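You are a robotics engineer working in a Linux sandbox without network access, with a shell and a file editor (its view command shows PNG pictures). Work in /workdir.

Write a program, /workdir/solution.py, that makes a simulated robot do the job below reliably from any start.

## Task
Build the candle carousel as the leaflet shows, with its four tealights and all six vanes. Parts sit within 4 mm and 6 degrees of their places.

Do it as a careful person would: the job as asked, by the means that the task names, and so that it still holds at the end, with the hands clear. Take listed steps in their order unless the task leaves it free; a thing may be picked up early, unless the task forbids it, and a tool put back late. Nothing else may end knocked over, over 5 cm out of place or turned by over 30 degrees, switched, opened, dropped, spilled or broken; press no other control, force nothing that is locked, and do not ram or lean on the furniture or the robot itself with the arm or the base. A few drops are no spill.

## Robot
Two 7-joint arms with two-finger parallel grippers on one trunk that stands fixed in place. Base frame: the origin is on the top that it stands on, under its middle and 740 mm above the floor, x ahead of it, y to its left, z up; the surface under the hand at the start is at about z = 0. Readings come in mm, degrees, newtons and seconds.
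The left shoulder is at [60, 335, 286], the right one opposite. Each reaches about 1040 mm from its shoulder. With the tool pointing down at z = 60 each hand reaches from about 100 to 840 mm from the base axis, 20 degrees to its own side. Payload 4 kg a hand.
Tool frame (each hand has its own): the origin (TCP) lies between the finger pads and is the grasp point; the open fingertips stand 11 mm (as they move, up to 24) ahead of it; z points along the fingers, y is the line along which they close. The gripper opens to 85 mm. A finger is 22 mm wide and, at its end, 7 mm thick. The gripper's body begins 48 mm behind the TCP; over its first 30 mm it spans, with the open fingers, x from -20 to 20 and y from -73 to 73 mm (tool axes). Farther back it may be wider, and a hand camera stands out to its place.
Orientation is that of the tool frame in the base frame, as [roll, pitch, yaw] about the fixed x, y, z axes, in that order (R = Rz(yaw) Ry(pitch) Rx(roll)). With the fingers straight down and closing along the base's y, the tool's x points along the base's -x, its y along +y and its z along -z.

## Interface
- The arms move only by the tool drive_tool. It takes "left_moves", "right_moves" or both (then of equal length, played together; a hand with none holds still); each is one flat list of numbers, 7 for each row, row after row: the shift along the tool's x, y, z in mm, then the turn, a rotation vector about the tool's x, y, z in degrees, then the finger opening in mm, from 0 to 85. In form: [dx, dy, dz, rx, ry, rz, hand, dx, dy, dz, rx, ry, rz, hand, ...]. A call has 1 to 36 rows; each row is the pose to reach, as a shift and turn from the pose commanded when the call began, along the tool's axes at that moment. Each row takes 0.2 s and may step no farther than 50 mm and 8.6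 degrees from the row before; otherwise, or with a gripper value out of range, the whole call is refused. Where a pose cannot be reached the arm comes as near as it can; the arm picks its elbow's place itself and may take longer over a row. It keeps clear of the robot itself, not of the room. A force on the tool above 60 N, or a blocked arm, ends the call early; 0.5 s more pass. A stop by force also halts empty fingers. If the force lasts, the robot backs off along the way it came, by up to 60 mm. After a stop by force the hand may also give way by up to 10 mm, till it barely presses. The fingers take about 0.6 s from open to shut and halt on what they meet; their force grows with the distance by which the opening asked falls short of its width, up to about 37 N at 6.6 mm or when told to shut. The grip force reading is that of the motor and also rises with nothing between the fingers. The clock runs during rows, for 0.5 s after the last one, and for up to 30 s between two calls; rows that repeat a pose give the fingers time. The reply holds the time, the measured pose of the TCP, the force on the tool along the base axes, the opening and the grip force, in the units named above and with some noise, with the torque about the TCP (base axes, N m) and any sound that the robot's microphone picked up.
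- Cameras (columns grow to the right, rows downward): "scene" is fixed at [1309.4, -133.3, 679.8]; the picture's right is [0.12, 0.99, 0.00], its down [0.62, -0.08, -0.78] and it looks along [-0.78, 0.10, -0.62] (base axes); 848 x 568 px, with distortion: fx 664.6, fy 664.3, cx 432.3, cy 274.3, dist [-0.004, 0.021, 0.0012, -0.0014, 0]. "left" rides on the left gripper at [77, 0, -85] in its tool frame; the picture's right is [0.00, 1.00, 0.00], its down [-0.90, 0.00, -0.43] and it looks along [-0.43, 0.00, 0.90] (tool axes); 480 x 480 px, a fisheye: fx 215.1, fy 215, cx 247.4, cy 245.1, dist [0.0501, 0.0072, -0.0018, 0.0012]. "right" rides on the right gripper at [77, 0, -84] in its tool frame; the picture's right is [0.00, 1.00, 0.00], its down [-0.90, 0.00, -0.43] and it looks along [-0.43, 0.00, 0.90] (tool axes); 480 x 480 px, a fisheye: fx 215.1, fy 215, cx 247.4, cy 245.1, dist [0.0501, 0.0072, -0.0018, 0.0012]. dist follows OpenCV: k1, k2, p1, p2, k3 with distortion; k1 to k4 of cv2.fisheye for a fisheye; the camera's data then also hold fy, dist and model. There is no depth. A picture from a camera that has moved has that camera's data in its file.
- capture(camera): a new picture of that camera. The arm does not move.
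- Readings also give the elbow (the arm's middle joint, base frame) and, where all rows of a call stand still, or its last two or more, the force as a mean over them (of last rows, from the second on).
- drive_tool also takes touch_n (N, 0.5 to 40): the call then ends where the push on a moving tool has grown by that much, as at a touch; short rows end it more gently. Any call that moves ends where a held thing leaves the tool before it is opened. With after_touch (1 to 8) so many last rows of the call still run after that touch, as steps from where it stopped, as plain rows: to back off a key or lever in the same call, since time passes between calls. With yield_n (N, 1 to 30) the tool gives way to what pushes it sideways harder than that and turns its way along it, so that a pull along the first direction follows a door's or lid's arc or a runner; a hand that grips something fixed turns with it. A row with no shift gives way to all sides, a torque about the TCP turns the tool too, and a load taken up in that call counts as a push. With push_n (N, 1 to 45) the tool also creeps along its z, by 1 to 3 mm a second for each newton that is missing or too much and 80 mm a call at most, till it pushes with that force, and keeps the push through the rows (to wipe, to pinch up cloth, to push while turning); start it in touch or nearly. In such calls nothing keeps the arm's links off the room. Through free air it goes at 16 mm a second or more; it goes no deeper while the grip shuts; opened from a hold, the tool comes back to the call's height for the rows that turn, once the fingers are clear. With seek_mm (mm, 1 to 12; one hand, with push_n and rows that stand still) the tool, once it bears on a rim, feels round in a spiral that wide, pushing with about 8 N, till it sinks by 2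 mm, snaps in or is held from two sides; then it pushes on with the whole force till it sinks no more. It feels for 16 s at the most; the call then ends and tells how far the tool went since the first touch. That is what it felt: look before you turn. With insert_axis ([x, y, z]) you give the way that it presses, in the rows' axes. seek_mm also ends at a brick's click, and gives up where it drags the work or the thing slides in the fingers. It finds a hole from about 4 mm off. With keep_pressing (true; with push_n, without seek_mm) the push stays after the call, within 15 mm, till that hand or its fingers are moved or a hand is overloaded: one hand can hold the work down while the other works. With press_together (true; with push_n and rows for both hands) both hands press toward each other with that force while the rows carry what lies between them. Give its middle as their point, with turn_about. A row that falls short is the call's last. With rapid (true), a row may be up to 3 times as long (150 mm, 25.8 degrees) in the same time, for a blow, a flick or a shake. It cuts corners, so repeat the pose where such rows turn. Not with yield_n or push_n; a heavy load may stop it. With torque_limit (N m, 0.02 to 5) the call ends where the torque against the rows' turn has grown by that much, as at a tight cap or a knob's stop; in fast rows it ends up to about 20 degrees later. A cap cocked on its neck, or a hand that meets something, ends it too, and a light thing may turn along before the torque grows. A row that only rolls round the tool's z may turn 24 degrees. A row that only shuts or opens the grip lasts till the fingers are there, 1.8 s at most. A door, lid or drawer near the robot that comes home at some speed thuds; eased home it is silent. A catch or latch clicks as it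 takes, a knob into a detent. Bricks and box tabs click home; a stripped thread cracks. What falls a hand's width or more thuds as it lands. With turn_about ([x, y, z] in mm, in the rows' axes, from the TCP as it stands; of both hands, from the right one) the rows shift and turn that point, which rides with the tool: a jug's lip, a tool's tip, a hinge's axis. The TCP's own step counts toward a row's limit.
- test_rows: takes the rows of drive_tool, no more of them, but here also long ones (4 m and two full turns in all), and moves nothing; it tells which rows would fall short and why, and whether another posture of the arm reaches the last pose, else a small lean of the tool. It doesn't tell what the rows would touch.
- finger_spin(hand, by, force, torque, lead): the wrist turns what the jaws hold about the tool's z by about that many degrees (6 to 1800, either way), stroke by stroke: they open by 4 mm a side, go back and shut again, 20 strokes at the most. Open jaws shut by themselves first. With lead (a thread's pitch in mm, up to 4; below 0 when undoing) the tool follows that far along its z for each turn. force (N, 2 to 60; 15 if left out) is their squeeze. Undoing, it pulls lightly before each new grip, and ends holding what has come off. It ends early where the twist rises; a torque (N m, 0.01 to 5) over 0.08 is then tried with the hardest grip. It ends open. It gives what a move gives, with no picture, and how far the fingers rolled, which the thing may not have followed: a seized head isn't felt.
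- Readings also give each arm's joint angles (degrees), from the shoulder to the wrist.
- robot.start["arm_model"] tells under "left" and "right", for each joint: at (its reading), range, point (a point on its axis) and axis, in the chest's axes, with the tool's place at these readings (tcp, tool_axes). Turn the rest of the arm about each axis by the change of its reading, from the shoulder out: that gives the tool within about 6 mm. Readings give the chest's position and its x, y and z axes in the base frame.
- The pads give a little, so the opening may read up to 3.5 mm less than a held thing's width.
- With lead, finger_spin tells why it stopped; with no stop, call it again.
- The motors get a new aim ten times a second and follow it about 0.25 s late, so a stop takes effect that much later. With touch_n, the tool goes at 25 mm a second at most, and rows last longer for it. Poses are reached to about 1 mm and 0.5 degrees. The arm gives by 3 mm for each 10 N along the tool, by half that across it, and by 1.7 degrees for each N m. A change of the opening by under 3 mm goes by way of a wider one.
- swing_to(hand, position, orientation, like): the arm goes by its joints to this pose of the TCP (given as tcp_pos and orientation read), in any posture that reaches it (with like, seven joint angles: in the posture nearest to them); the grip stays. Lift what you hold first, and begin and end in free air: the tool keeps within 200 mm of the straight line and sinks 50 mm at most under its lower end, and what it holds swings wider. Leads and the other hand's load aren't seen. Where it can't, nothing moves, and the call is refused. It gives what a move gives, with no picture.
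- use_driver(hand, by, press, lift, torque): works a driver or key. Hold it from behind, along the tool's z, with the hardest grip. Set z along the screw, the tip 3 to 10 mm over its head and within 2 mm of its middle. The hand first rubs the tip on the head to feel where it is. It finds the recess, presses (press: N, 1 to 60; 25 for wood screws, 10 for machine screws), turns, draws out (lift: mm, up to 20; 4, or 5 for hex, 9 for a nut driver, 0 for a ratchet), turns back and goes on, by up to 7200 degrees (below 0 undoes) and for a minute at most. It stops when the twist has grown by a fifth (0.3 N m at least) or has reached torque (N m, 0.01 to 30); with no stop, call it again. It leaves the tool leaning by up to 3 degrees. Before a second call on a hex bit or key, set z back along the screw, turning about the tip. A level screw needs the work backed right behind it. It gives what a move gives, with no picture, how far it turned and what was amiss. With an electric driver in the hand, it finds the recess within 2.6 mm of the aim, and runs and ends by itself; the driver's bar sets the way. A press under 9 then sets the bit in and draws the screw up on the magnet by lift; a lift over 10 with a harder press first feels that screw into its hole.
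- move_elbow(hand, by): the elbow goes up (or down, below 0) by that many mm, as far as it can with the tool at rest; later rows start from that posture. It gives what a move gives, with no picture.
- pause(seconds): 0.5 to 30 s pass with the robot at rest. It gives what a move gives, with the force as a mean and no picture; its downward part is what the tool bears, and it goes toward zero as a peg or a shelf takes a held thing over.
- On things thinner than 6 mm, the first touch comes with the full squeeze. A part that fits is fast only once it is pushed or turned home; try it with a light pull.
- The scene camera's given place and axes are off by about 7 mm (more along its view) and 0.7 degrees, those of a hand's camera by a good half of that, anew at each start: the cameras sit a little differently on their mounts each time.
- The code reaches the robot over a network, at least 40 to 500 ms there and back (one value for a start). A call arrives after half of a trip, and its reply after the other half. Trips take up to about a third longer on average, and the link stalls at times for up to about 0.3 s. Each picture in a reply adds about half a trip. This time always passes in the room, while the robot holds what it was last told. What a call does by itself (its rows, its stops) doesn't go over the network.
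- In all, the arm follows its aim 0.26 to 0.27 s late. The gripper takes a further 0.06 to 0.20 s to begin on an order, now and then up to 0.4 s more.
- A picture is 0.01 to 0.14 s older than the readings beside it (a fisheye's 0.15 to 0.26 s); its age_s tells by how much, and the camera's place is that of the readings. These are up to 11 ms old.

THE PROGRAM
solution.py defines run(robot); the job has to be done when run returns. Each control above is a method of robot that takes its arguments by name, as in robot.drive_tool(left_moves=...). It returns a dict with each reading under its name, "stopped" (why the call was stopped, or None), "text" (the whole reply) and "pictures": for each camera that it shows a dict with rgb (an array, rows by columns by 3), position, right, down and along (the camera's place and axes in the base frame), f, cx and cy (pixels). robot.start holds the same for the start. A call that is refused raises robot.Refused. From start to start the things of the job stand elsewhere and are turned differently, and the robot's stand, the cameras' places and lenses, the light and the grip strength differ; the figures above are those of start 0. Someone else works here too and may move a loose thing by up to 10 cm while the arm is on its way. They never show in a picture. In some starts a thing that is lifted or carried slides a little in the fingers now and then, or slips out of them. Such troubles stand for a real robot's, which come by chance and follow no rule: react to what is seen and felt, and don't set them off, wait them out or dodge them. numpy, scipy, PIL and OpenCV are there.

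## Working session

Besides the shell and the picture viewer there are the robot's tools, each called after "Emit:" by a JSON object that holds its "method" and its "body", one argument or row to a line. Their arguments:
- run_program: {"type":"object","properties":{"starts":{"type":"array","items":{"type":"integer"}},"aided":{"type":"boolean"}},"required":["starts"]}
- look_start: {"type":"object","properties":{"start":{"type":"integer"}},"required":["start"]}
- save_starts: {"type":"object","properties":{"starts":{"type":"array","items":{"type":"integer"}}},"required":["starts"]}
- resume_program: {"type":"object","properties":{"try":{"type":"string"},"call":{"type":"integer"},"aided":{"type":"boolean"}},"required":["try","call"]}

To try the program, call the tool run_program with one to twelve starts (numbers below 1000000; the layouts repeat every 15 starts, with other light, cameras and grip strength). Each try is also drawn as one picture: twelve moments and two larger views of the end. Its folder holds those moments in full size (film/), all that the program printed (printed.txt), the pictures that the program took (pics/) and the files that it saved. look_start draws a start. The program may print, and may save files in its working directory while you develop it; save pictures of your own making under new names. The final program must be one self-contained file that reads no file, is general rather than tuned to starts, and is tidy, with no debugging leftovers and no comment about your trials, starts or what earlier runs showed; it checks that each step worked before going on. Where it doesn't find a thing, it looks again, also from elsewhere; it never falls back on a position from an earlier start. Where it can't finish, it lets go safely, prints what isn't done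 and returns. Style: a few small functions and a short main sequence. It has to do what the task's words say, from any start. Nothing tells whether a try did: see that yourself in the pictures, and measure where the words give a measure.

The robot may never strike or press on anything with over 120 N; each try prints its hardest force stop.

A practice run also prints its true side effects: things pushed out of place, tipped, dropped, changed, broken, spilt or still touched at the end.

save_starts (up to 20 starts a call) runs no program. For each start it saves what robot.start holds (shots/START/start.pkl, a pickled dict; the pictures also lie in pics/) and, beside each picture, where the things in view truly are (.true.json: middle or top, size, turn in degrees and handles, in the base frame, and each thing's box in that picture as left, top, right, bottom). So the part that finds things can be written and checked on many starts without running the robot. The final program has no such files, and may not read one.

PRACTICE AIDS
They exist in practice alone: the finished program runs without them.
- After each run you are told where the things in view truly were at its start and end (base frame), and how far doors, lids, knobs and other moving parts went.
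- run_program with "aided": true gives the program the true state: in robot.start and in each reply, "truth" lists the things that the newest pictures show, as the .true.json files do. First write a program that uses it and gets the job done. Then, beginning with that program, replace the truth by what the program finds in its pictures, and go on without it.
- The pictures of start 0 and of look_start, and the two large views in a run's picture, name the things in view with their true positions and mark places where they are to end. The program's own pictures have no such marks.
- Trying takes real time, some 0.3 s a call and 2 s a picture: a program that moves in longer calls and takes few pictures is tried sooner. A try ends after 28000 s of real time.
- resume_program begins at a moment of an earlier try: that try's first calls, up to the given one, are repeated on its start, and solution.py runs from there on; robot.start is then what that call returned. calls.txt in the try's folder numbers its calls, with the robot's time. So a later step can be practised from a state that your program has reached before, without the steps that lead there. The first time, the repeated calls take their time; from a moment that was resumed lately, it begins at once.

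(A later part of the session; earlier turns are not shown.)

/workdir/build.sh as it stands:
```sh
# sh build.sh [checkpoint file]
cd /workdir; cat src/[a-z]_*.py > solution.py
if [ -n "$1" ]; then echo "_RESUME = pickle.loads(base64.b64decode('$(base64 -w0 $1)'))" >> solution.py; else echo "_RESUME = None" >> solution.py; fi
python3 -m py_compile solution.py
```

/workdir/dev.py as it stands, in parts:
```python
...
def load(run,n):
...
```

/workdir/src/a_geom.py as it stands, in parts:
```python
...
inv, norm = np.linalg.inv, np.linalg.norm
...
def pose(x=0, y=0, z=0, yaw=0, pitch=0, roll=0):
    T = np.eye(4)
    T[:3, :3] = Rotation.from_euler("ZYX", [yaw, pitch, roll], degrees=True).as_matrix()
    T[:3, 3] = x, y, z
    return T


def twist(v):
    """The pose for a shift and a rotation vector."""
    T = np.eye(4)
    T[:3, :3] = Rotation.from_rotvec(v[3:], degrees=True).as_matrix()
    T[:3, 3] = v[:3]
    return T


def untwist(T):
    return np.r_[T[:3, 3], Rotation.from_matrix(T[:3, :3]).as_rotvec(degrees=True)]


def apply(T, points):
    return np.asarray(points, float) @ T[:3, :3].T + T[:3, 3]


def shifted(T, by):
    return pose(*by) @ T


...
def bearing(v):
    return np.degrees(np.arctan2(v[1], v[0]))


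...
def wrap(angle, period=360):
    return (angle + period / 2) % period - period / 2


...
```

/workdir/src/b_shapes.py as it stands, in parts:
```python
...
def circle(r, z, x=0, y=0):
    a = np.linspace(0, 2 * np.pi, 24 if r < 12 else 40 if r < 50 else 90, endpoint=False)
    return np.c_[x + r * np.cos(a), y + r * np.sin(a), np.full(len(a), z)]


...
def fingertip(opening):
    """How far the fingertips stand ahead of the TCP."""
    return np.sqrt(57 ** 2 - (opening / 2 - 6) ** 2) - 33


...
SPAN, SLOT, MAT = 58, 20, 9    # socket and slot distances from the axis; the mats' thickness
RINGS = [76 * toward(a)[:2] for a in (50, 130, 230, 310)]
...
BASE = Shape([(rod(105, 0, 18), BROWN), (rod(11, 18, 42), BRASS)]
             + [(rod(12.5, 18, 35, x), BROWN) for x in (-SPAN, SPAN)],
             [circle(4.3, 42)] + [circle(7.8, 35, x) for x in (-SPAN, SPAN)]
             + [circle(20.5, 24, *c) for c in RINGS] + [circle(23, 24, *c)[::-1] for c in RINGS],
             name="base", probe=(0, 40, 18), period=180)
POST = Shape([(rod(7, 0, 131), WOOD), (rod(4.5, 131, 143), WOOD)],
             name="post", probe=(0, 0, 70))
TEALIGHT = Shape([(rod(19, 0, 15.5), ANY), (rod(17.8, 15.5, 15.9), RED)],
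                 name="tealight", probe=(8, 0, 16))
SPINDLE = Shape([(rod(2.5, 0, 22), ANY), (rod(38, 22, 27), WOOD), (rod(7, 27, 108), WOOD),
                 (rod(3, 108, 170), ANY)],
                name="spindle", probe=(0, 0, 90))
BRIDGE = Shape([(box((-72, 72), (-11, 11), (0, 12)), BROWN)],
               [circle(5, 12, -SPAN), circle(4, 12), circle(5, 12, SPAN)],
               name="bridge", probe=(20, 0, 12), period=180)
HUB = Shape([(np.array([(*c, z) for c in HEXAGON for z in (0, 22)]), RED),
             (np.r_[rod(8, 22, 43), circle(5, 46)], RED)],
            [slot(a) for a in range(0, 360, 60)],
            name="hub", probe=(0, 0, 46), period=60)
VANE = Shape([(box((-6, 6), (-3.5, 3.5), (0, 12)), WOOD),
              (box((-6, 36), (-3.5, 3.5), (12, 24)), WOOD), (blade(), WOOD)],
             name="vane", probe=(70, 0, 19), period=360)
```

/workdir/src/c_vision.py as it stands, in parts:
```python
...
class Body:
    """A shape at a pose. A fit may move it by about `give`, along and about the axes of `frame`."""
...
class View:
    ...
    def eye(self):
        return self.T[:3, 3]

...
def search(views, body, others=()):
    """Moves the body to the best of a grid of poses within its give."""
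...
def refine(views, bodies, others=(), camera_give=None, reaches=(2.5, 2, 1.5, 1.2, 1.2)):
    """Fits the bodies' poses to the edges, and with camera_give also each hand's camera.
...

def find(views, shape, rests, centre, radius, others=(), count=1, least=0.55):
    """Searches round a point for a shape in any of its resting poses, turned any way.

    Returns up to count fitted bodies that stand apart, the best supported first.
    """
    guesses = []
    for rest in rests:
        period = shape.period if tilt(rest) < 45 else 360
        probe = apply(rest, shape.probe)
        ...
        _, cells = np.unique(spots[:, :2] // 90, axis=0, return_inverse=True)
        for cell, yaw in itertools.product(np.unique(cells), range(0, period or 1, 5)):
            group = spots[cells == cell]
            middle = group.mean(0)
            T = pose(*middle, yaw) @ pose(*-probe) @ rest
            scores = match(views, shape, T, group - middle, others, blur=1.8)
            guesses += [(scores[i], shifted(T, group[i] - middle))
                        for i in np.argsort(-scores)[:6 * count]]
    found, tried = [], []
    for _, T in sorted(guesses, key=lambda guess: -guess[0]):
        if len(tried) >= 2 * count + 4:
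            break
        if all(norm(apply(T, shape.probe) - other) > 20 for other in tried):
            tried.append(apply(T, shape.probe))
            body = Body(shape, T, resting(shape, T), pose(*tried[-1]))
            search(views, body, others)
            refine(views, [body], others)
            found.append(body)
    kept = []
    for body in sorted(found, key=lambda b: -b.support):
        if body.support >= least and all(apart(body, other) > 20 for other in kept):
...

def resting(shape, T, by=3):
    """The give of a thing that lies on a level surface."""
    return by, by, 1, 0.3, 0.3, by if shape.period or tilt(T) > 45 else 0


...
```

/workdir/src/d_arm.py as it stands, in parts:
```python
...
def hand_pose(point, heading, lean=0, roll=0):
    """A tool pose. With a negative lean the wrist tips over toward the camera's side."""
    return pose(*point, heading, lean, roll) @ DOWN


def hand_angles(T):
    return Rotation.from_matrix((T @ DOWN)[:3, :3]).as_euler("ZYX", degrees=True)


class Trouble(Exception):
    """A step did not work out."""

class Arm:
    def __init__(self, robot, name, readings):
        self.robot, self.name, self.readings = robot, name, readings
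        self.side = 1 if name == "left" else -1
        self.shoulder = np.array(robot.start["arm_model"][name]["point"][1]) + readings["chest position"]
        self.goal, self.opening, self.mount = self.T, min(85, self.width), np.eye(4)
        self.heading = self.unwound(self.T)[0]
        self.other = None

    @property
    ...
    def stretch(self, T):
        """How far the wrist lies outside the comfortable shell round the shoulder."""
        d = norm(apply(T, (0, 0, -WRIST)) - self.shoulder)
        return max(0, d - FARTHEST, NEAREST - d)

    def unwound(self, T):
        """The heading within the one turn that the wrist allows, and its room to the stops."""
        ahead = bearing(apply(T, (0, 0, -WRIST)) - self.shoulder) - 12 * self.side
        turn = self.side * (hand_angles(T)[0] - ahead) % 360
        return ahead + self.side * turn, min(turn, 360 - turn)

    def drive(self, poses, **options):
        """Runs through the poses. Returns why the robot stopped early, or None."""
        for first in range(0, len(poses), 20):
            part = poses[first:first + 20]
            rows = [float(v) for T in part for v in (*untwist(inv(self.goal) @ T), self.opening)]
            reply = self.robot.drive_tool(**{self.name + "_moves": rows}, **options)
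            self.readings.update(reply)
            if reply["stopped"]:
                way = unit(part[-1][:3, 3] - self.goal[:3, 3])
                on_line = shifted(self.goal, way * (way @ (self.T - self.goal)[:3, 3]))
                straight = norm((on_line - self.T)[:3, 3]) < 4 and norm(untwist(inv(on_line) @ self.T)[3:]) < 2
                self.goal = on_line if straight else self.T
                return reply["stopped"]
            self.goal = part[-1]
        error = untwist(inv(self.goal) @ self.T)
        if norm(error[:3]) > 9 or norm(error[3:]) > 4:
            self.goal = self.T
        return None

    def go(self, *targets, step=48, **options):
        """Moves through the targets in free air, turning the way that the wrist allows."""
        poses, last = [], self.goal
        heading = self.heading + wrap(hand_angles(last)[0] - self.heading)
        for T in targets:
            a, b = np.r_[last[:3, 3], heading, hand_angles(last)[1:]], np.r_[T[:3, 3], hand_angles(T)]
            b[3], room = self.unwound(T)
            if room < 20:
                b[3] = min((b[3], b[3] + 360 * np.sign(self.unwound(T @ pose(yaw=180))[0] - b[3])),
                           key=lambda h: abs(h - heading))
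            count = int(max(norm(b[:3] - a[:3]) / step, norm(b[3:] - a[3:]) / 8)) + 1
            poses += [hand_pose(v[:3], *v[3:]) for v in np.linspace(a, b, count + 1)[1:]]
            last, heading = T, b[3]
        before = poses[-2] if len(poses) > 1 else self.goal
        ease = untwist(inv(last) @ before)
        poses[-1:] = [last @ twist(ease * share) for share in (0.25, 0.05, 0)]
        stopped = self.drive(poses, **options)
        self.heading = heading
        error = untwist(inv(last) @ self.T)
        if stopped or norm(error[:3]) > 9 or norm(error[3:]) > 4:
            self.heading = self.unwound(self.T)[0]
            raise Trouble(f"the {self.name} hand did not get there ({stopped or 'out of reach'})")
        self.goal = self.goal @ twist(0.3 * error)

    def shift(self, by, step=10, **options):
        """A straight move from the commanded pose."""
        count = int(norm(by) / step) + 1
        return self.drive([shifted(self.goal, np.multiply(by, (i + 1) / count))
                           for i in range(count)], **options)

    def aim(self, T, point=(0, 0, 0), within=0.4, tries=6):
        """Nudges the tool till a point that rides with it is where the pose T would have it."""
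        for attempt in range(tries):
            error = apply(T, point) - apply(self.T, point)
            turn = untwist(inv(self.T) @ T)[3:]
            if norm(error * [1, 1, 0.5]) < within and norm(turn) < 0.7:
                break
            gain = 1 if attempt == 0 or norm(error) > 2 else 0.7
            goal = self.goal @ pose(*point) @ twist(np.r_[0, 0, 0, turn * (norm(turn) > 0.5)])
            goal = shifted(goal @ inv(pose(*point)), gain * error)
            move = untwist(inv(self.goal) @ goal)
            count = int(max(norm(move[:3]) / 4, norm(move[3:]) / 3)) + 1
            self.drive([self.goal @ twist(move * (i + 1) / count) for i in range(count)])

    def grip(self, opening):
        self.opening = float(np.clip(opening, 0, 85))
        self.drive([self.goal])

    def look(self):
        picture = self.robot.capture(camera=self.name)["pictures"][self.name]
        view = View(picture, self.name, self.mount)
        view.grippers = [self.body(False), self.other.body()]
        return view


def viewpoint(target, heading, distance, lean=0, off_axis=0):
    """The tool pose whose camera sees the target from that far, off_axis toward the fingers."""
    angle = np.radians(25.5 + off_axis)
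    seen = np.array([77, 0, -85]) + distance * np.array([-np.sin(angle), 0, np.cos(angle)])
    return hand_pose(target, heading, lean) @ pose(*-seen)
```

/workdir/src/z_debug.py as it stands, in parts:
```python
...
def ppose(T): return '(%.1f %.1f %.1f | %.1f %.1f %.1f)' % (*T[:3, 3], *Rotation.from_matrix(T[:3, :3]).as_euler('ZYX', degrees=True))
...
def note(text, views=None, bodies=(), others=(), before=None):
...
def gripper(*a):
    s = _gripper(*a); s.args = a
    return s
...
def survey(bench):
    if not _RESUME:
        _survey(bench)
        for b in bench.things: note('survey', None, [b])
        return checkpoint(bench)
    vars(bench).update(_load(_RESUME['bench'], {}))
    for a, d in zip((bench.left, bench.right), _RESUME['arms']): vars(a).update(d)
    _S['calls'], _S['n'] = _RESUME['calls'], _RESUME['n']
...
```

Emit:
{"method": "run_program", "body": {
  "starts": [0],
  "aided": true
}}

```text
start 0: the program ran to its end; ended at 211 s after 100 calls; force stops 0; side effects: none; picture: runs/007_start0/film.png
truly, at the start (base frame, mm): carousel base middle [489.0, 20.0, 21.0], turned 144.0 degrees; carousel vane middle [827.0, -200.0, 22.0], turned -36.0 degrees; carousel vane middle [800.0, -238.0, 22.0], turned -36.0 degrees; carousel vane middle [773.0, -275.0, 22.0], turned -36.0 degrees; carousel vane middle [747.0, -312.0, 22.0], turned -36.0 degrees; carousel vane middle [720.0, -350.0, 22.0], turned -36.0 degrees; carousel vane middle [693.0, -387.0, 22.0], turned -36.0 degrees; carousel tealight middle [731.0, -143.0, 17.0], turned 144.0 degrees; carousel tealight middle [690.0, -200.0, 17.0], turned 144.0 degrees; carousel tealight middle [649.0, -257.0, 17.0], turned 144.0 degrees; carousel tealight middle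 [608.0, -314.0, 17.0], turned 144.0 degrees; carousel post middle [147.0, 175.0, 81.0], turned 150.0 degrees; carousel post middle [185.0, 240.0, 81.0], turned 150.0 degrees; carousel spindle middle [228.0, 134.0, 96.0], turned 150.0 degrees; carousel bridge middle [369.0, 220.0, 27.0], turned -120.0 degrees; carousel hub middle [290.0, 283.0, 32.0], turned 150.0 degrees
truly, at the end (base frame, mm): carousel base middle [489.0, 20.0, 21.0], turned 144.0 degrees; carousel vane middle [827.0, -200.0, 22.0], turned -36.0 degrees; carousel vane middle [800.0, -238.0, 22.0], turned -36.0 degrees; carousel vane middle [773.0, -275.0, 22.0], turned -36.0 degrees; carousel vane middle [747.0, -312.0, 22.0], turned -36.0 degrees; carousel vane middle [720.0, -350.0, 22.0], turned -36.0 degrees; carousel vane middle [693.0, -387.0, 22.0], turned -36.0 degrees; carousel tealight middle [731.0, -143.0, 17.0], turned 144.0 degrees; carousel tealight middle [690.0, -200.0, 17.0], turned 144.0 degrees; carousel tealight middle [649.0, -257.0, 17.0], turned 144.0 degrees; carousel tealight middle [608.0, -314.0, 17.0], turned 144.0 degrees; carousel post middle [147.0, 175.0, 81.0], turned 150.0 degrees; carousel post middle [185.0, 240.0, 81.0], turned 150.0 degrees; carousel spindle middle [228.0, 134.0, 96.0], turned 150.0 degrees; carousel bridge middle [369.0, 220.0, 27.0], turned -120.0 degrees; carousel hub middle [290.0, 283.0, 32.0], turned 150.0 degrees
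4  0.5 -0.7]
 same path 2.5 [-0.4  0.8 -0.9]
 learn [-0.3  0.1 -0.1]
 learn [ 0.8 -0.1  1.2]
 learn [ 0.9 -0.9 -0.5]
 learn [ 0.6 -0.3 -0.4]
 learn [-0.8  0.7 -0.2]
 learn [-0.1 -0.7 -0.4]
 on down [-0.1 -0.6 -1.7]
 on down [-0.1 -0.6 -1.8]
 on down [-0.1 -0.9 -2.8]
 on down [ 0.  -0.4 -3.9]
 on down [-0.1 -0.3 -4.9]
 on down [-0.1 -0.4 -6. ]
 wait [-0.1 -0.3 -5.9]
 down+fix [ 0.   0.5 -7.1]
 down+fix [ 0.1 -0.2 -7.5]
 down+fix [-1.   0.1 -9.5]
 down+fix [  0.   -0.1 -10.1]
 down+fix [  1.2  -0.1 -11.4]
 down+fix [ -0.2   0.1 -12.7]
 spiral [  0.1   0.4 -11. ]
 spiral [ -0.4  -1.  -11.4]
 spiral [  1.3   0.7 -11.4]
 spiral [ -2.1  -0.4 -13. ]
 spiral [  0.9  -0.3 -11.8]
pose -150 -10 [-0.1  0.3  0.3]
 same path 1.0 [-1.1 -0.6  1. ]
 same path 1.0 [ 0.  -0.8  0.2]
 same path 1.0 [-0.8 -1.3  0.2]
 same path 1.0 [-0.6  0.1  1. ]
 same path 2.5 [-0.8  0.8  0.6]
 same path 2.5 [-0.3 -1.6  0.6]
 same path 2.5 [ 1.1 -0.4  0.3]
 same path 2.5 [0.2 0.  0.4]
 learn [-0.7 -1.3  1.2]
 learn [-0.2  0.2 -0.1]
 learn [0.4 0.4 0.1]
 learn [-1.   0.4  0.5]
 learn [ 1.2  0.  -0.5]
 learn [0.2 0.3 0.1]
 on down [-1.   0.3  0.1]
 on down [-0.1 -0.4 -2.4]
 on down [-0.2 -1.2 -2.5]
 on down [-1.3  0.  -3.9]
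 on down [-0.8  0.2 -4.9]
 on down [-0.8  0.  -5.7]
 wait [-0.8  0.  -5.6]
 down+fix [ 0.2  0.6 -7. ]
 down+fix [ 0.8 -0.4 -7.7]
 down+fix [ 0.8 -0.4 -8.7]
 down+fix [ 0.  -0.2 -9.1]
 down+fix [ -0.1   0.  -11.4]
 down+fix [ -0.2   0.9 -12.4]
 spiral [  0.   -0.7 -11.8]
 spiral [ -0.6   0.2 -12.6]
 spiral [  0.   -0.3 -12.5]
 spiral [ -0.1   0.5 -12.1]
 spiral [  0.2  -0.6 -11.8]
pose 100 0 [ 0.4 -0.5  0.1]
 same path 1.0 [-1.3 -0.3  0.2]
 same path 1.0 [-0.2 -1.6 -0.9]
 same path 1.0 [-0.1 -1.1 -0.6]
 same path 1.0 [-0.1 -1.6 -0.8]
 same path 2.5 [0.2 1.1 0.3]
 same path 2.5 [ 0.2 -0.2  0.4]
 same path 2.5 [-0.1 -0.8 -0.7]
 same path 2.5 [-0.6 -0.6 -0.1]
 learn [ 0.3  0.2 -0.2]
 learn [-1.1  0.3 -0.4]
 learn [ 0.6 -1.   0.6]
 learn [ 1.4  0.8 -0.2]
 learn [-1.1 -0.3  0.9]
 learn [0.3 0.5 0.2]
 on down [ 0.6  0.5 -0.9]
 on down [ 0.6  0.6 -2.1]
 on down [ 0.3  0.6 -3.1]
 on down [ 0.5  0.4 -4.2]
 on down [ 0.3  0.7 -5.2]
 on down [ 0.3 -0.6 -6.3]
 wait [ 0.3 -0.5 -6.2]
 down+fix [ 0.6  1.7 -6.5]
 down+fix [ 0.  -1.  -7.9]
 down+fix [-1.2  0.2 -9.2]
 down+fix [ -1.3   0.1 -10.3]
 down+fix [  1.   -0.1 -11.5]
 down+fix [  0.9   0.  -12.6]
 spiral [  0.1   0.2 -12.2]
 spiral [ -0.3  -0.2 -12.1]
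 spiral [ -0.6  -0.6 -11.9]
 spiral [  0.1   0.1 -11.3]
 spiral [  0.6  -0.3 -11.6]
```

```bash
cd /workdir && cat runs/007_start0/printed.txt | paste - - - | cut -c1-200
```

```text
[[-175.0, 175.0], [-126.0, 126.0], [-175.0, 175.0], [2.0, 145.0], [-175.0, 175.0], [-117.0, 117.0], [-175.0, 175.0]] [[-175.0, 175.0], [-126.0, 126.0], [-175.0, 175.0], [2.0, 145.0], [-175.0, 175.0], 
 same path 1.0 [-0.1 -0.4  0.1]	 same path 1.0 [ 0.3 -0.7 -0.4]	 same path 1.0 [-0.8  0.3 -0.7]
 same path 2.5 [0.5 0.1 0.5]	 same path 2.5 [ 0.5  0.6 -0.6]	 same path 2.5 [-0.4  0.5 -0.7]
 same path 2.5 [-0.4  0.8 -0.9]	 learn [-0.3  0.1 -0.1]	 learn [ 0.8 -0.1  1.2]
 learn [ 0.9 -0.9 -0.5]	 learn [ 0.6 -0.3 -0.4]	 learn [-0.8  0.7 -0.2]
 learn [-0.1 -0.7 -0.4]	 on down [-0.1 -0.6 -1.7]	 on down [-0.1 -0.6 -1.8]
 on down [-0.1 -0.9 -2.8]	 on down [ 0.  -0.4 -3.9]	 on down [-0.1 -0.3 -4.9]
 on down [-0.1 -0.4 -6. ]	 wait [-0.1 -0.3 -5.9]	 down+fix [ 0.   0.5 -7.1]
 down+fix [ 0.1 -0.2 -7.5]	 down+fix [-1.   0.1 -9.5]	 down+fix [  0.   -0.1 -10.1]
 down+fix [  1.2  -0.1 -11.4]	 down+fix [ -0.2   0.1 -12.7]	 spiral [  0.1   0.4 -11. ]
 spiral [ -0.4  -1.  -11.4]	 spiral [  1.3   0.7 -11.4]	 spiral [ -2.1  -0.4 -13. ]
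 spiral [  0.9  -0.3 -11.8]	pose -150 -10 [-0.1  0.3  0.3]	 same path 1.0 [-1.1 -0.6  1. ]
 same path 1.0 [ 0.  -0.8  0.2]	 same path 1.0 [-0.8 -1.3  0.2]	 same path 1.0 [-0.6  0.1  1. ]
 same path 2.5 [-0.8  0.8  0.6]	 same path 2.5 [-0.3 -1.6  0.6]	 same path 2.5 [ 1.1 -0.4  0.3]
 same path 2.5 [0.2 0.  0.4]	 learn [-0.7 -1.3  1.2]	 learn [-0.2  0.2 -0.1]
 learn [0.4 0.4 0.1]	 learn [-1.   0.4  0.5]	 learn [ 1.2  0.  -0.5]
 learn [0.2 0.3 0.1]	 on down [-1.   0.3  0.1]	 on down [-0.1 -0.4 -2.4]
 on down [-0.2 -1.2 -2.5]	 on down [-1.3  0.  -3.9]	 on down [-0.8  0.2 -4.9]
 on down [-0.8  0.  -5.7]	 wait [-0.8  0.  -5.6]	 down+fix [ 0.2  0.6 -7. ]
 down+fix [ 0.8 -0.4 -7.7]	 down+fix [ 0.8 -0.4 -8.7]	 down+fix [ 0.  -0.2 -9.1]
 down+fix [ -0.1   0.  -11.4]	 down+fix [ -0.2   0.9 -12.4]	 spiral [  0.   -0.7 -11.8]
 spiral [ -0.6   0.2 -12.6]	 spiral [  0.   -0.3 -12.5]	 spiral [ -0.1   0.5 -12.1]
 spiral [  0.2  -0.6 -11.8]	pose 100 0 [ 0.4 -0.5  0.1]	 same path 1.0 [-1.3 -0.3  0.2]
 same path 1.0 [-0.2 -1.6 -0.9]	 same path 1.0 [-0.1 -1.1 -0.6]	 same path 1.0 [-0.1 -1.6 -0.8]
 same path 2.5 [0.2 1.1 0.3]	 same path 2.5 [ 0.2 -0.2  0.4]	 same path 2.5 [-0.1 -0.8 -0.7]
 same path 2.5 [-0.6 -0.6 -0.1]	 learn [ 0.3  0.2 -0.2]	 learn [-1.1  0.3 -0.4]
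 learn [ 0.6 -1.   0.6]	 learn [ 1.4  0.8 -0.2]	 learn [-1.1 -0.3  0.9]
 learn [0.3 0.5 0.2]	 on down [ 0.6  0.5 -0.9]	 on down [ 0.6  0.6 -2.1]
 on down [ 0.3  0.6 -3.1]	 on down [ 0.5  0.4 -4.2]	 on down [ 0.3  0.7 -5.2]
 on down [ 0.3 -0.6 -6.3]	 wait [ 0.3 -0.5 -6.2]	 down+fix [ 0.6  1.7 -6.5]
 down+fix [ 0.  -1.  -7.9]	 down+fix [-1.2  0.2 -9.2]	 down+fix [ -1.3   0.1 -10.3]
 down+fix [  1.   -0.1 -11.5]	 down+fix [  0.9   0.  -12.6]	 spiral [  0.1   0.2 -12.2]
 spiral [ -0.3  -0.2 -12.1]	 spiral [ -0.6  -0.6 -11.9]	 spiral [  0.1   0.1 -11.3]
 spiral [  0.6  -0.3 -11.6]		
```

```bash
cd /workdir && cp -r src src_old1 && python3 - <<'EOF'
s=open('src/d_arm.py').read()
a=s.index('    def go(self');b=s.index('    def shift(self')
s=s[:a]+'''    def way(self, start, T, heading, step=48):
        """Poses from one pose on to another, turning the way that the wrist allows.

        Takes the unwound heading at the start and also returns that at the end.
        """
        a, b = (np.r_[P[:3, 3], hand_angles(P)] for P in (start, T))
        a[3] = heading + wrap(a[3] - heading)
        b[3], room = self.unwound(T)
        if room < 20:
            beyond = b[3] + 360 * np.sign(self.unwound(T @ pose(yaw=180))[0] - b[3])
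            b[3] = min(b[3], beyond, key=lambda h: abs(h - a[3]))
        count = int(max(norm(b[:3] - a[:3]) / step, norm(b[3:] - a[3:]) / 8)) + 1
        return [hand_pose(v[:3], *v[3:]) for v in np.linspace(a, b, count + 1)[1:]], b[3]

    def go(self, *targets, step=48):
        """Moves through the targets in free air and eases into the last."""
        poses, heading = [self.goal], self.heading
        for T in targets:
            more, heading = self.way(poses[-1], T, heading, step)
            poses += more
        last, ease = poses[-1], untwist(inv(poses[-1]) @ poses[-2])
        stopped = self.drive(poses[1:-1] + [last @ twist(ease * k) for k in (0.25, 0.05, 0)])
        error = untwist(inv(last) @ self.T)
        if stopped or norm(error[:3]) > 9 or norm(error[3:]) > 4:
            self.heading = self.unwound(self.T)[0]
            raise Trouble(f"the {self.name} hand did not get there ({stopped or 'out of reach'})")
        self.heading = heading

'''+s[b:]
a=s.index('    def aim(self');b=s.index('    def grip(self')
s=s[:a]+'''    def aim(self, T, point=(0, 0, 0), within=0.6, tries=4):
        """Nudges the tool till a point that rides with it is where the pose T would have it.

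        Each move ends a little off at random, so only part of an error is corrected.
        """
        goal = T
        for attempt in range(tries):
            move = untwist(inv(self.goal) @ goal)
            count = int(max(norm(move[:3]) / 6, norm(move[3:]) / 3)) + 1
            self.drive([self.goal @ twist(move * (i + 1) / count) for i in range(count)])
            error = apply(T, point) - apply(self.T, point)
            if norm(error[:2]) < within and abs(error[2]) < 1.5:
                break
            goal = shifted(goal, error * (0.7 if norm(error) > 2.5 else 0.35))

'''+s[b:]
s=s.replace('''        self.other = None
''','''        self.other = self.load = self.stand = None    # the load's pose is in the tool's frame
''')
s=s.replace('''            self.readings.update(reply)
            if reply["stopped"]:''','''            self.readings.update(reply)
            if self.load and self.opening == 0 and self.width < GRASPS[self.load.shape].width - 4:
                self.goal = self.T
                raise Dropped(f"the {self.load.shape.name} slipped out of the fingers")
            if reply["stopped"]:''')
s=s.replace('''class Arm:''','''class Dropped(Trouble):
    """The hand lost what it held."""


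class Arm:''')
open('src/d_arm.py','w').write(s)
EOF
cat > src/e_work.py <<'EOF'
# ------------------------------------------------------------------ the bench

Grasp = collections.namedtuple("Grasp", "point floor width margin headings")
GRASPS = {    # middle of the contact, lowest height of the fingers, width there, gap of each finger
    TEALIGHT: Grasp((0, 0, 12), 6.5, 38, 8, None),
    POST: Grasp((0, 0, 116), 100, 14, 10, None),
    SPINDLE: Grasp((0, 0, 150), 131, 6, 12, None),
    BRIDGE: Grasp((0, 0, 6), -2, 22, 10, (0, 180)),
    HUB: Grasp((0, 0, 13), 3, 60, 9, range(30, 390, 60)),
    VANE: Grasp((19, 0, 18), 14, 7, 7, (0,)),
}
RESTS = {TEALIGHT: pose(z=MAT), POST: pose(z=MAT), SPINDLE: pose(z=MAT + 2),
         BRIDGE: pose(z=MAT + 12), HUB: pose(z=MAT), VANE: pose(z=MAT + 2.8, pitch=3)}
COUNTS = {HUB: 1, BRIDGE: 1, SPINDLE: 1, POST: 2, TEALIGHT: 4, VANE: 6}
CAMERA_PLAY = (0.4, 0.4, 0.4, 0.05, 0.05, 0.05)
CLEAR = 230    # a height above all loose parts


class Bench:
    """The two arms and what is known of the things on the table."""

    def __init__(self, robot):
        readings = dict(robot.start)
        self.left, self.right = Arm(robot, "left", readings), Arm(robot, "right", readings)
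        self.left.other, self.right.other = self.right, self.left
        self.base, self.loose, self.fitted = None, [], []

    def without(self, *bodies):
        return [b for b in [self.base, *self.loose, *self.fitted] if b and b not in bodies]

    def all(self, shape):
        return [b for b in self.fitted if b.shape is shape]

    def move(self, body, T):
        """Gives a body a new pose; what rides on it goes along."""
        riders = self.fitted if body is self.base else self.all(VANE) if body.shape is HUB else []
        for rider in riders:
            rider.T = T @ inv(body.T) @ rider.T
        body.T = T

    def points(self, *ignored):
        return np.vstack([np.zeros((0, 3))] + [apply(b.T, b.shape.points[::5])
                                               for b in self.without(*ignored)])

    def obstacles(self, arm, *ignored):
        """Points on everything that this hand must not meet."""
        columns = [circle(50, z, *xy) for z in range(0, 330, 30)
                   for xy in ((0, 0), self.left.shoulder[:2], self.right.shoulder[:2])]
        other = arm.other.body()
        return np.vstack([*columns, self.points(*ignored), apply(other.T, other.shape.points[::8])])


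def clearance(T, opening, obstacles):
    near = obstacles[norm(obstacles - apply(T, (0, 0, -100)), axis=1) < 260]
    return gripper(round(opening)).distance(apply(inv(T), near)) if len(near) else 100


def travel(bench, arm, T, least=0):
    """Up, across and down to the pose, no higher than the things on the way ask."""
    line, points = [arm.goal, *arm.way(arm.goal, T, arm.heading)[0]], bench.points()
    lowest = [(0, 0, 24), (0, -45, 10), (0, 45, 10)]
    if arm.load:
        lowest = np.vstack([lowest, apply(arm.load.T, arm.load.shape.points)])
    needs = []
    for P in line:
        tops = points[norm(points[:, :2] - P[:2, 3], axis=1) < 150, 2]
        needs.append(max(least, tops.max(initial=MAT) + 20 + P[2, 3] - apply(P, lowest)[:, 2].min()))
    heights = np.minimum(np.maximum.accumulate(needs), np.maximum.accumulate(needs[::-1])[::-1])
    arm.go(*[shifted(P, (0, 0, max(0, z - P[2, 3]))) for P, z in zip(line, heights)], T)


# ------------------------------------------------------------------ finding things

def lookouts(bench, arm, point):
    """Tool poses that show the table round a point, each from another side."""
    back = bearing(arm.shoulder - point)
    for heading in back + np.array([-40, 40, 0, -90, 90, -135, 135]):
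        for lean, distance in itertools.product((20, 5, 35, -10), (300, 340, 380)):
            T = viewpoint(point, heading, distance, lean, -14)
            if (T[2, 3] > CLEAR and arm.stretch(T) == 0
                    and clearance(T, 85, bench.obstacles(arm)) > 40):
                yield T
                break


def scan(bench, arm, shapes, point, radius):
    """Looks round a point, from more and more sides, till all loose parts of these shapes are found."""
    views, point = [], np.array([*point[:2], 20])
    bench.loose = [b for b in bench.loose if b.shape not in shapes]
    missing = lambda shape: COUNTS[shape] - sum(b.shape is shape for b in bench.without())
    arm.opening = 85
    for T in lookouts(bench, arm, point):
        travel(bench, arm, T, CLEAR)
        views.append(arm.look())
        for shape in filter(missing, shapes if len(views) > 1 else ()):
            found = find(views[-2:], shape, [RESTS[shape]], point, radius, bench.without(), missing(shape))
            note("scan", views[-2:], found, bench.without())
            bench.loose += found
        if not any(map(missing, shapes)):
            return


def find_base(bench, arm, point, radius):
    for T in lookouts(bench, arm, point):
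        travel(bench, arm, T, CLEAR + 100 * bool(bench.fitted))
        for base in find([arm.look()], BASE, [pose()], point, radius, bench.loose, least=0.65):
            return base
    raise Trouble("the base is not to be seen")


def calibrate(bench, arm):
    """Finds how the camera really sits on the hand, from views of the base all round."""
    views, seen, base = [], [], bench.base
    for turn, distance, lean in ((20, 210, 20), (110, 250, 0), (200, 200, 25), (285, 230, -10)):
        T = viewpoint(apply(base.T, (0, 0, 25)), arm.side * turn, distance, lean)
        if views:
            arm.go(T)
        else:
            travel(bench, arm, T, 120)
        views.append(arm.look())
        seen.append(track(views[-1:], base, (6, 6, 3, 0, 0, 2)).T[:3, 3])
    A = np.vstack([np.c_[np.eye(3), -view.T[:3, :3]] for view in views] + [0.3 * np.eye(6)[2:3]])
    guess = np.linalg.lstsq(A, np.r_[np.concatenate(seen), 0], rcond=None)[0]
    for view in views:
        view.T = view.T @ pose(*guess[3:])
    body = Body(BASE, shifted(base.T, guess[:3] - base.T[:3, 3]), (3, 3, 1, 0.1, 0.1, 3))
    rest = refine(views, [body], camera_give=(3, 3, 3, 0.5, 0.5, 0.5), reaches=(3, 2.5, 2, 1.5, 1.2, 1.2))
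    note("calibrate " + ppose(pose(*guess[3:]) @ rest[arm.name]), views, [body])
    if body.support > 0.8:
        arm.mount, base.T = arm.mount @ pose(*guess[3:]) @ rest[arm.name], body.T
    return body.support > 0.8


def survey(bench):
    """Finds the base, calibrates both hand cameras on it and finds the parts."""
    left, right = bench.left, bench.right
    right.go(shifted(right.goal, (0, 0, max(0, 335 - right.goal[2, 3]))), hand_pose((640, -260, 290), -60))
    bench.base = find_base(bench, left, np.array([480, 0, 20]), 220)
    for arm, shapes, side in ((left, (HUB, BRIDGE, SPINDLE, POST), (250, 220)),
                              (right, (TEALIGHT, VANE), (700, -220))):
        for _ in range(3):
            if calibrate(bench, arm):
                break
            bench.base = find_base(bench, arm, bench.base.T[:3, 3], 150)
        else:
            raise Trouble(f"the {arm.name} camera cannot be calibrated")
        scan(bench, arm, shapes, side, 260)


def watch(bench, arm, height):
    """Parks the idle hand beside the base, its camera on the axis at that height."""
    line = bearing(bench.base.T[:3, 0])
    arm.stand = 95 if arm is bench.left else min((line + k for k in (-160, -20, 20, 160)),
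                                                 key=lambda a: abs(wrap(a + 50)))
    T = viewpoint(apply(bench.base.T, (0, 0, height)), arm.stand + 180, 275, -25, 18)
    arm.opening = 85
    if norm((T - arm.goal)[:3, 3]) > 15:
        (travel(bench, arm, T) if norm((T - arm.goal)[:2, 3]) > 15 else arm.go(T))


# ------------------------------------------------------------------ picking

def grasp_pose(part, heading, lean):
    grasp = GRASPS[part.shape]
    slope = np.radians(abs(lean))
    sink = (grasp.point[2] - grasp.floor - 11 * np.sin(slope)) / np.cos(slope)
    return hand_pose(apply(part.T, grasp.point), heading, lean) @ pose(z=sink - fingertip(grasp.width))


def choose_grasp(bench, arm, part):
    """The heading and lean with which the arm reaches the part best and clear of the rest."""
    grasp, obstacles = GRASPS[part.shape], bench.obstacles(arm, part)
    yaw = bearing(part.T[:3, 0])
    headings = range(0, 360, 15) if grasp.headings is None else [yaw + h for h in grasp.headings]

    def cost(choice):
        T = grasp_pose(part, *choice)
        room = clearance(T, grasp.width + 2 * grasp.margin, obstacles)
        return (abs(choice[1]) + 4 * arm.stretch(T) + 2 * arm.stretch(shifted(T, (0, 0, 45)))
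                + 3 * max(0, 30 - arm.unwound(T)[1]) + 2 * max(0, 20 - room) + 30 * max(0, 4 - room)
                + 0.02 * abs(arm.unwound(T)[0] - arm.heading))

    return min(itertools.product(headings, range(0, -45, -5)), key=cost)


def pick(bench, arm, part):
    """Looks at the part from close by and takes it up."""
    grasp = GRASPS[part.shape]
    heading, lean = choose_grasp(bench, arm, part)
    offset = heading - bearing(part.T[:3, 0])
    rise = apply(part.T, part.shape.points)[:, 2].max() + 25 - apply(part.T, (0, 0, grasp.floor))[2]
    arm.opening = grasp.width + 2 * grasp.margin
    travel(bench, arm, shifted(grasp_pose(part, heading, lean), (0, 0, rise)))
    views = [arm.look()]
    seen = track(views, part, resting(part.shape, part.T, 3, 0.3), bench.without(part))
    note("pre-grasp", views, [seen], bench.without(part), part.T)
    if seen.support < 0.5:
        raise Trouble(f"the {part.shape.name} is not where it was")
    part.T = seen.T
    T = grasp_pose(part, heading if grasp.headings is None else bearing(part.T[:3, 0]) + offset, lean)
    arm.aim(shifted(T, (0, 0, rise - 15)), within=2)
    if arm.shift((T - arm.goal)[:3, 3], touch_n=6):
        raise Trouble(f"the fingers met something beside the {part.shape.name}")
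    held = inv(arm.T) @ part.T
    held[1, 3] -= apply(held, grasp.point)[1]
    arm.grip(0)
    if abs(arm.width - grasp.width) > 3:
        raise Trouble(f"the fingers missed the {part.shape.name}")
    bench.loose.remove(part)
    arm.load = Body(part.shape, held)
    arm.shift((0, 0, 30), step=6)


def fetch(bench, arm, shape):
    for _ in range(4):
        part = max((b for b in bench.loose if b.shape is shape),
                   key=lambda b: norm(b.T[:3, 3] - arm.shoulder))
        try:
            return pick(bench, arm, part)
        except Trouble as trouble:
            print(trouble)
            arm.load = None
            arm.grip(GRASPS[shape].width + 2 * GRASPS[shape].margin)
            scan(bench, arm, [shape], part.T[:3, 3], 260)
    raise Trouble(f"no {shape.name} could be taken up")


# ------------------------------------------------------------------ fitting

GIVES = {    # how far a fitted part may have moved since it was last seen
    BASE: (2, 2, 0.3, 0.05, 0.05, 2), TEALIGHT: (1, 1, 1, 0.3, 0.3, 0), POST: (0.3, 0.3, 1, 1, 1, 0),
    SPINDLE: (0.3, 0.3, 1, 2, 2, 0), BRIDGE: (1, 1, 1.9, 1, 1, 1), HUB: (1, 1, 1.9, 1, 1, 15),
    VANE: (0.5, 0.5, 1.9, 2, 2, 3),
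}


def sight(bench, arm, targets=()):
    """Looks with both cameras at the held part, the base and the targets, and updates their poses."""
    views, shape = [arm.look(), arm.other.look()], arm.load.shape
    pivot = arm.T @ pose(*apply(arm.load.T, GRASPS[shape].point))
    part = Body(shape, arm.T @ arm.load.T, (3, 0.4, 3, 0.3, 0.1 if shape is TEALIGHT else 4, 0.3), pivot)
    known = [bench.base, *targets]
    bodies, others = [Body(b.shape, b.T, GIVES[b.shape]) for b in known], bench.without(*known)
    for body in [*bodies, part]:
        search(views, body, [b for b in [part, *bodies, *others] if b is not body])
    refine(views, [part, *bodies], others, CAMERA_PLAY)
    note("sight", views, [part, *bodies], others, arm.T @ arm.load.T)
    for body, seen in zip(known, bodies):
        bench.move(body, seen.T)
    arm.load.T = inv(arm.T) @ part.T


def choose_turn(bench, arm, place, turns):
    """The turn about the place's axis that suits the arm, the room and the other camera."""
    obstacles, grasp = bench.obstacles(arm), GRASPS[arm.load.shape]

    def cost(turn):
        T = place(turn) @ inv(arm.load.T)
        room = clearance(shifted(T, (0, 0, 15)), grasp.width + 2 * grasp.margin, obstacles)
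        across = abs(wrap(hand_angles(T)[0] - arm.other.stand - 90, 180))
        return (0.3 * across + 4 * arm.stretch(shifted(T, (0, 0, 40))) + 3 * max(0, 30 - arm.unwound(T)[1])
                + 2 * max(0, 20 - room) + 0.03 * abs(arm.unwound(T)[0] - arm.heading))

    return min(turns, key=cost)


def lower(arm, T, force, beyond=3):
    """Goes down from over the pose T till it meets something. Returns how far above T it is."""
    arm.shift((0, 0, T[2, 3] - beyond - arm.goal[2, 3]), step=2, touch_n=force)
    return arm.T[2, 3] - T[2, 3]


def insert(bench, arm, place, depth, targets=(), aside=(0, 0, 0), press=0):
    """Sets the held part into its place, which it enters `depth` before it is home."""
    home = lambda: place() @ inv(arm.load.T)
    over = lambda: shifted(home(), home()[:3, :3] @ aside * [1, 1, 0] + (0, 0, depth + 12))
    travel(bench, arm, over())
    for attempt in range(5):
        sight(bench, arm, targets)
        tip = arm.load.T[:3, 3]
        if any(aside):
            arm.go(shifted(home(), (0, 0, depth + 12)))
        arm.aim(shifted(home(), (0, 0, depth + 2.5)), tip)
        note("aimed, off %s" % (apply(arm.T, tip) - apply(home(), tip)).round(1))
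        short = lower(arm, home(), 4, 14)
        note("short %.1f, off %s" % (short, (apply(arm.T, tip) - apply(home(), tip)).round(1)))
        if short < depth - 3:
            for f in (10, press) if press else ():
                note("pressed short %.1f" % lower(arm, home(), f, 20))
            return
        arm.shift((0, 0, depth + 12 - short))
        arm.go(over())
    raise Trouble(f"the {arm.load.shape.name} does not go in")


def release(bench, arm):
    shape, grasp = arm.load.shape, GRASPS[arm.load.shape]
    part, arm.load = Body(shape, arm.T @ arm.load.T), None
    arm.grip(grasp.width + 2 * grasp.margin)
    top = apply(part.T, shape.points)[:, 2].max()
    arm.shift((0, 0, top + 30 - apply(part.T, (0, 0, grasp.floor))[2]), step=8)
    views = [arm.look(), arm.other.look()]
    seen = track(views, part, np.maximum(GIVES[shape], (1, 1, 1, 0, 0, 0)), bench.without(), CAMERA_PLAY)
    note("released", views, [seen], bench.without(), part.T)
    bench.fitted.append(seen)


def fit(bench, arm, shape, place, depth, height, turns=range(0, 360, 10), **options):
    watch(bench, arm.other, height)
    fetch(bench, arm, shape)
    turn = choose_turn(bench, arm, place, turns)
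    insert(bench, arm, lambda: place(turn), depth, **options)
    release(bench, arm)


def run(robot):
    bench = Bench(robot)
    left, right = bench.left, bench.right
    on_base = lambda *point: lambda turn: bench.base.T @ pose(*point, turn)
    survey(bench)
    for ring in RINGS[len(bench.all(TEALIGHT)):]:
        fit(bench, right, TEALIGHT, on_base(*ring, 19), 5, 50)
    for x in (-SPAN, SPAN)[len(bench.all(POST)):]:
        fit(bench, left, POST, on_base(x, 0, 20), 15, 80, press=22)
    if not bench.all(SPINDLE):
        fit(bench, left, SPINDLE, on_base(0, 0, 24), 18, 80)
EOF
python3 - <<'EOF'
s=open('/workdir/src/c_vision.py').read()
s=s.replace('''def find(views''','''def track(views, body, give, others=(), camera_give=None):
    """A new body, fitted near the pose of the old one."""
    seen = Body(body.shape, body.T, give)
    search(views, seen, others)
    refine(views, [seen], others, camera_give)
    return seen


def find(views''')
s=s.replace('''def resting(shape, T, by=3):''','''def resting(shape, T, by=3, up=1):''').replace("return by, by, 1, 0.3","return by, by, up, 0.3")
s=s.replace("        if all(norm(apply(T, shape.probe) - other) > 20 for other in tried):","        if all(norm(apply(T, shape.probe) - other) > 20 for other in tried):")
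s=s.replace("    found, tried = [], []\n","    found, tried = [], [apply(b.T, shape.probe) for b in others if b.shape is shape]\n").replace("if len(tried) >= 2 * count + 4:","if len(found) >= 2 * count + 4:")
open('/workdir/src/c_vision.py','w').write(s)
s=open('/workdir/src/z_debug.py').read()
s=s.replace('''        for b in bench.things: note('survey', None, [b])\n''','')
open('/workdir/src/z_debug.py','w').write(s)
EOF
sh build.sh
```

```text
(no output)
```

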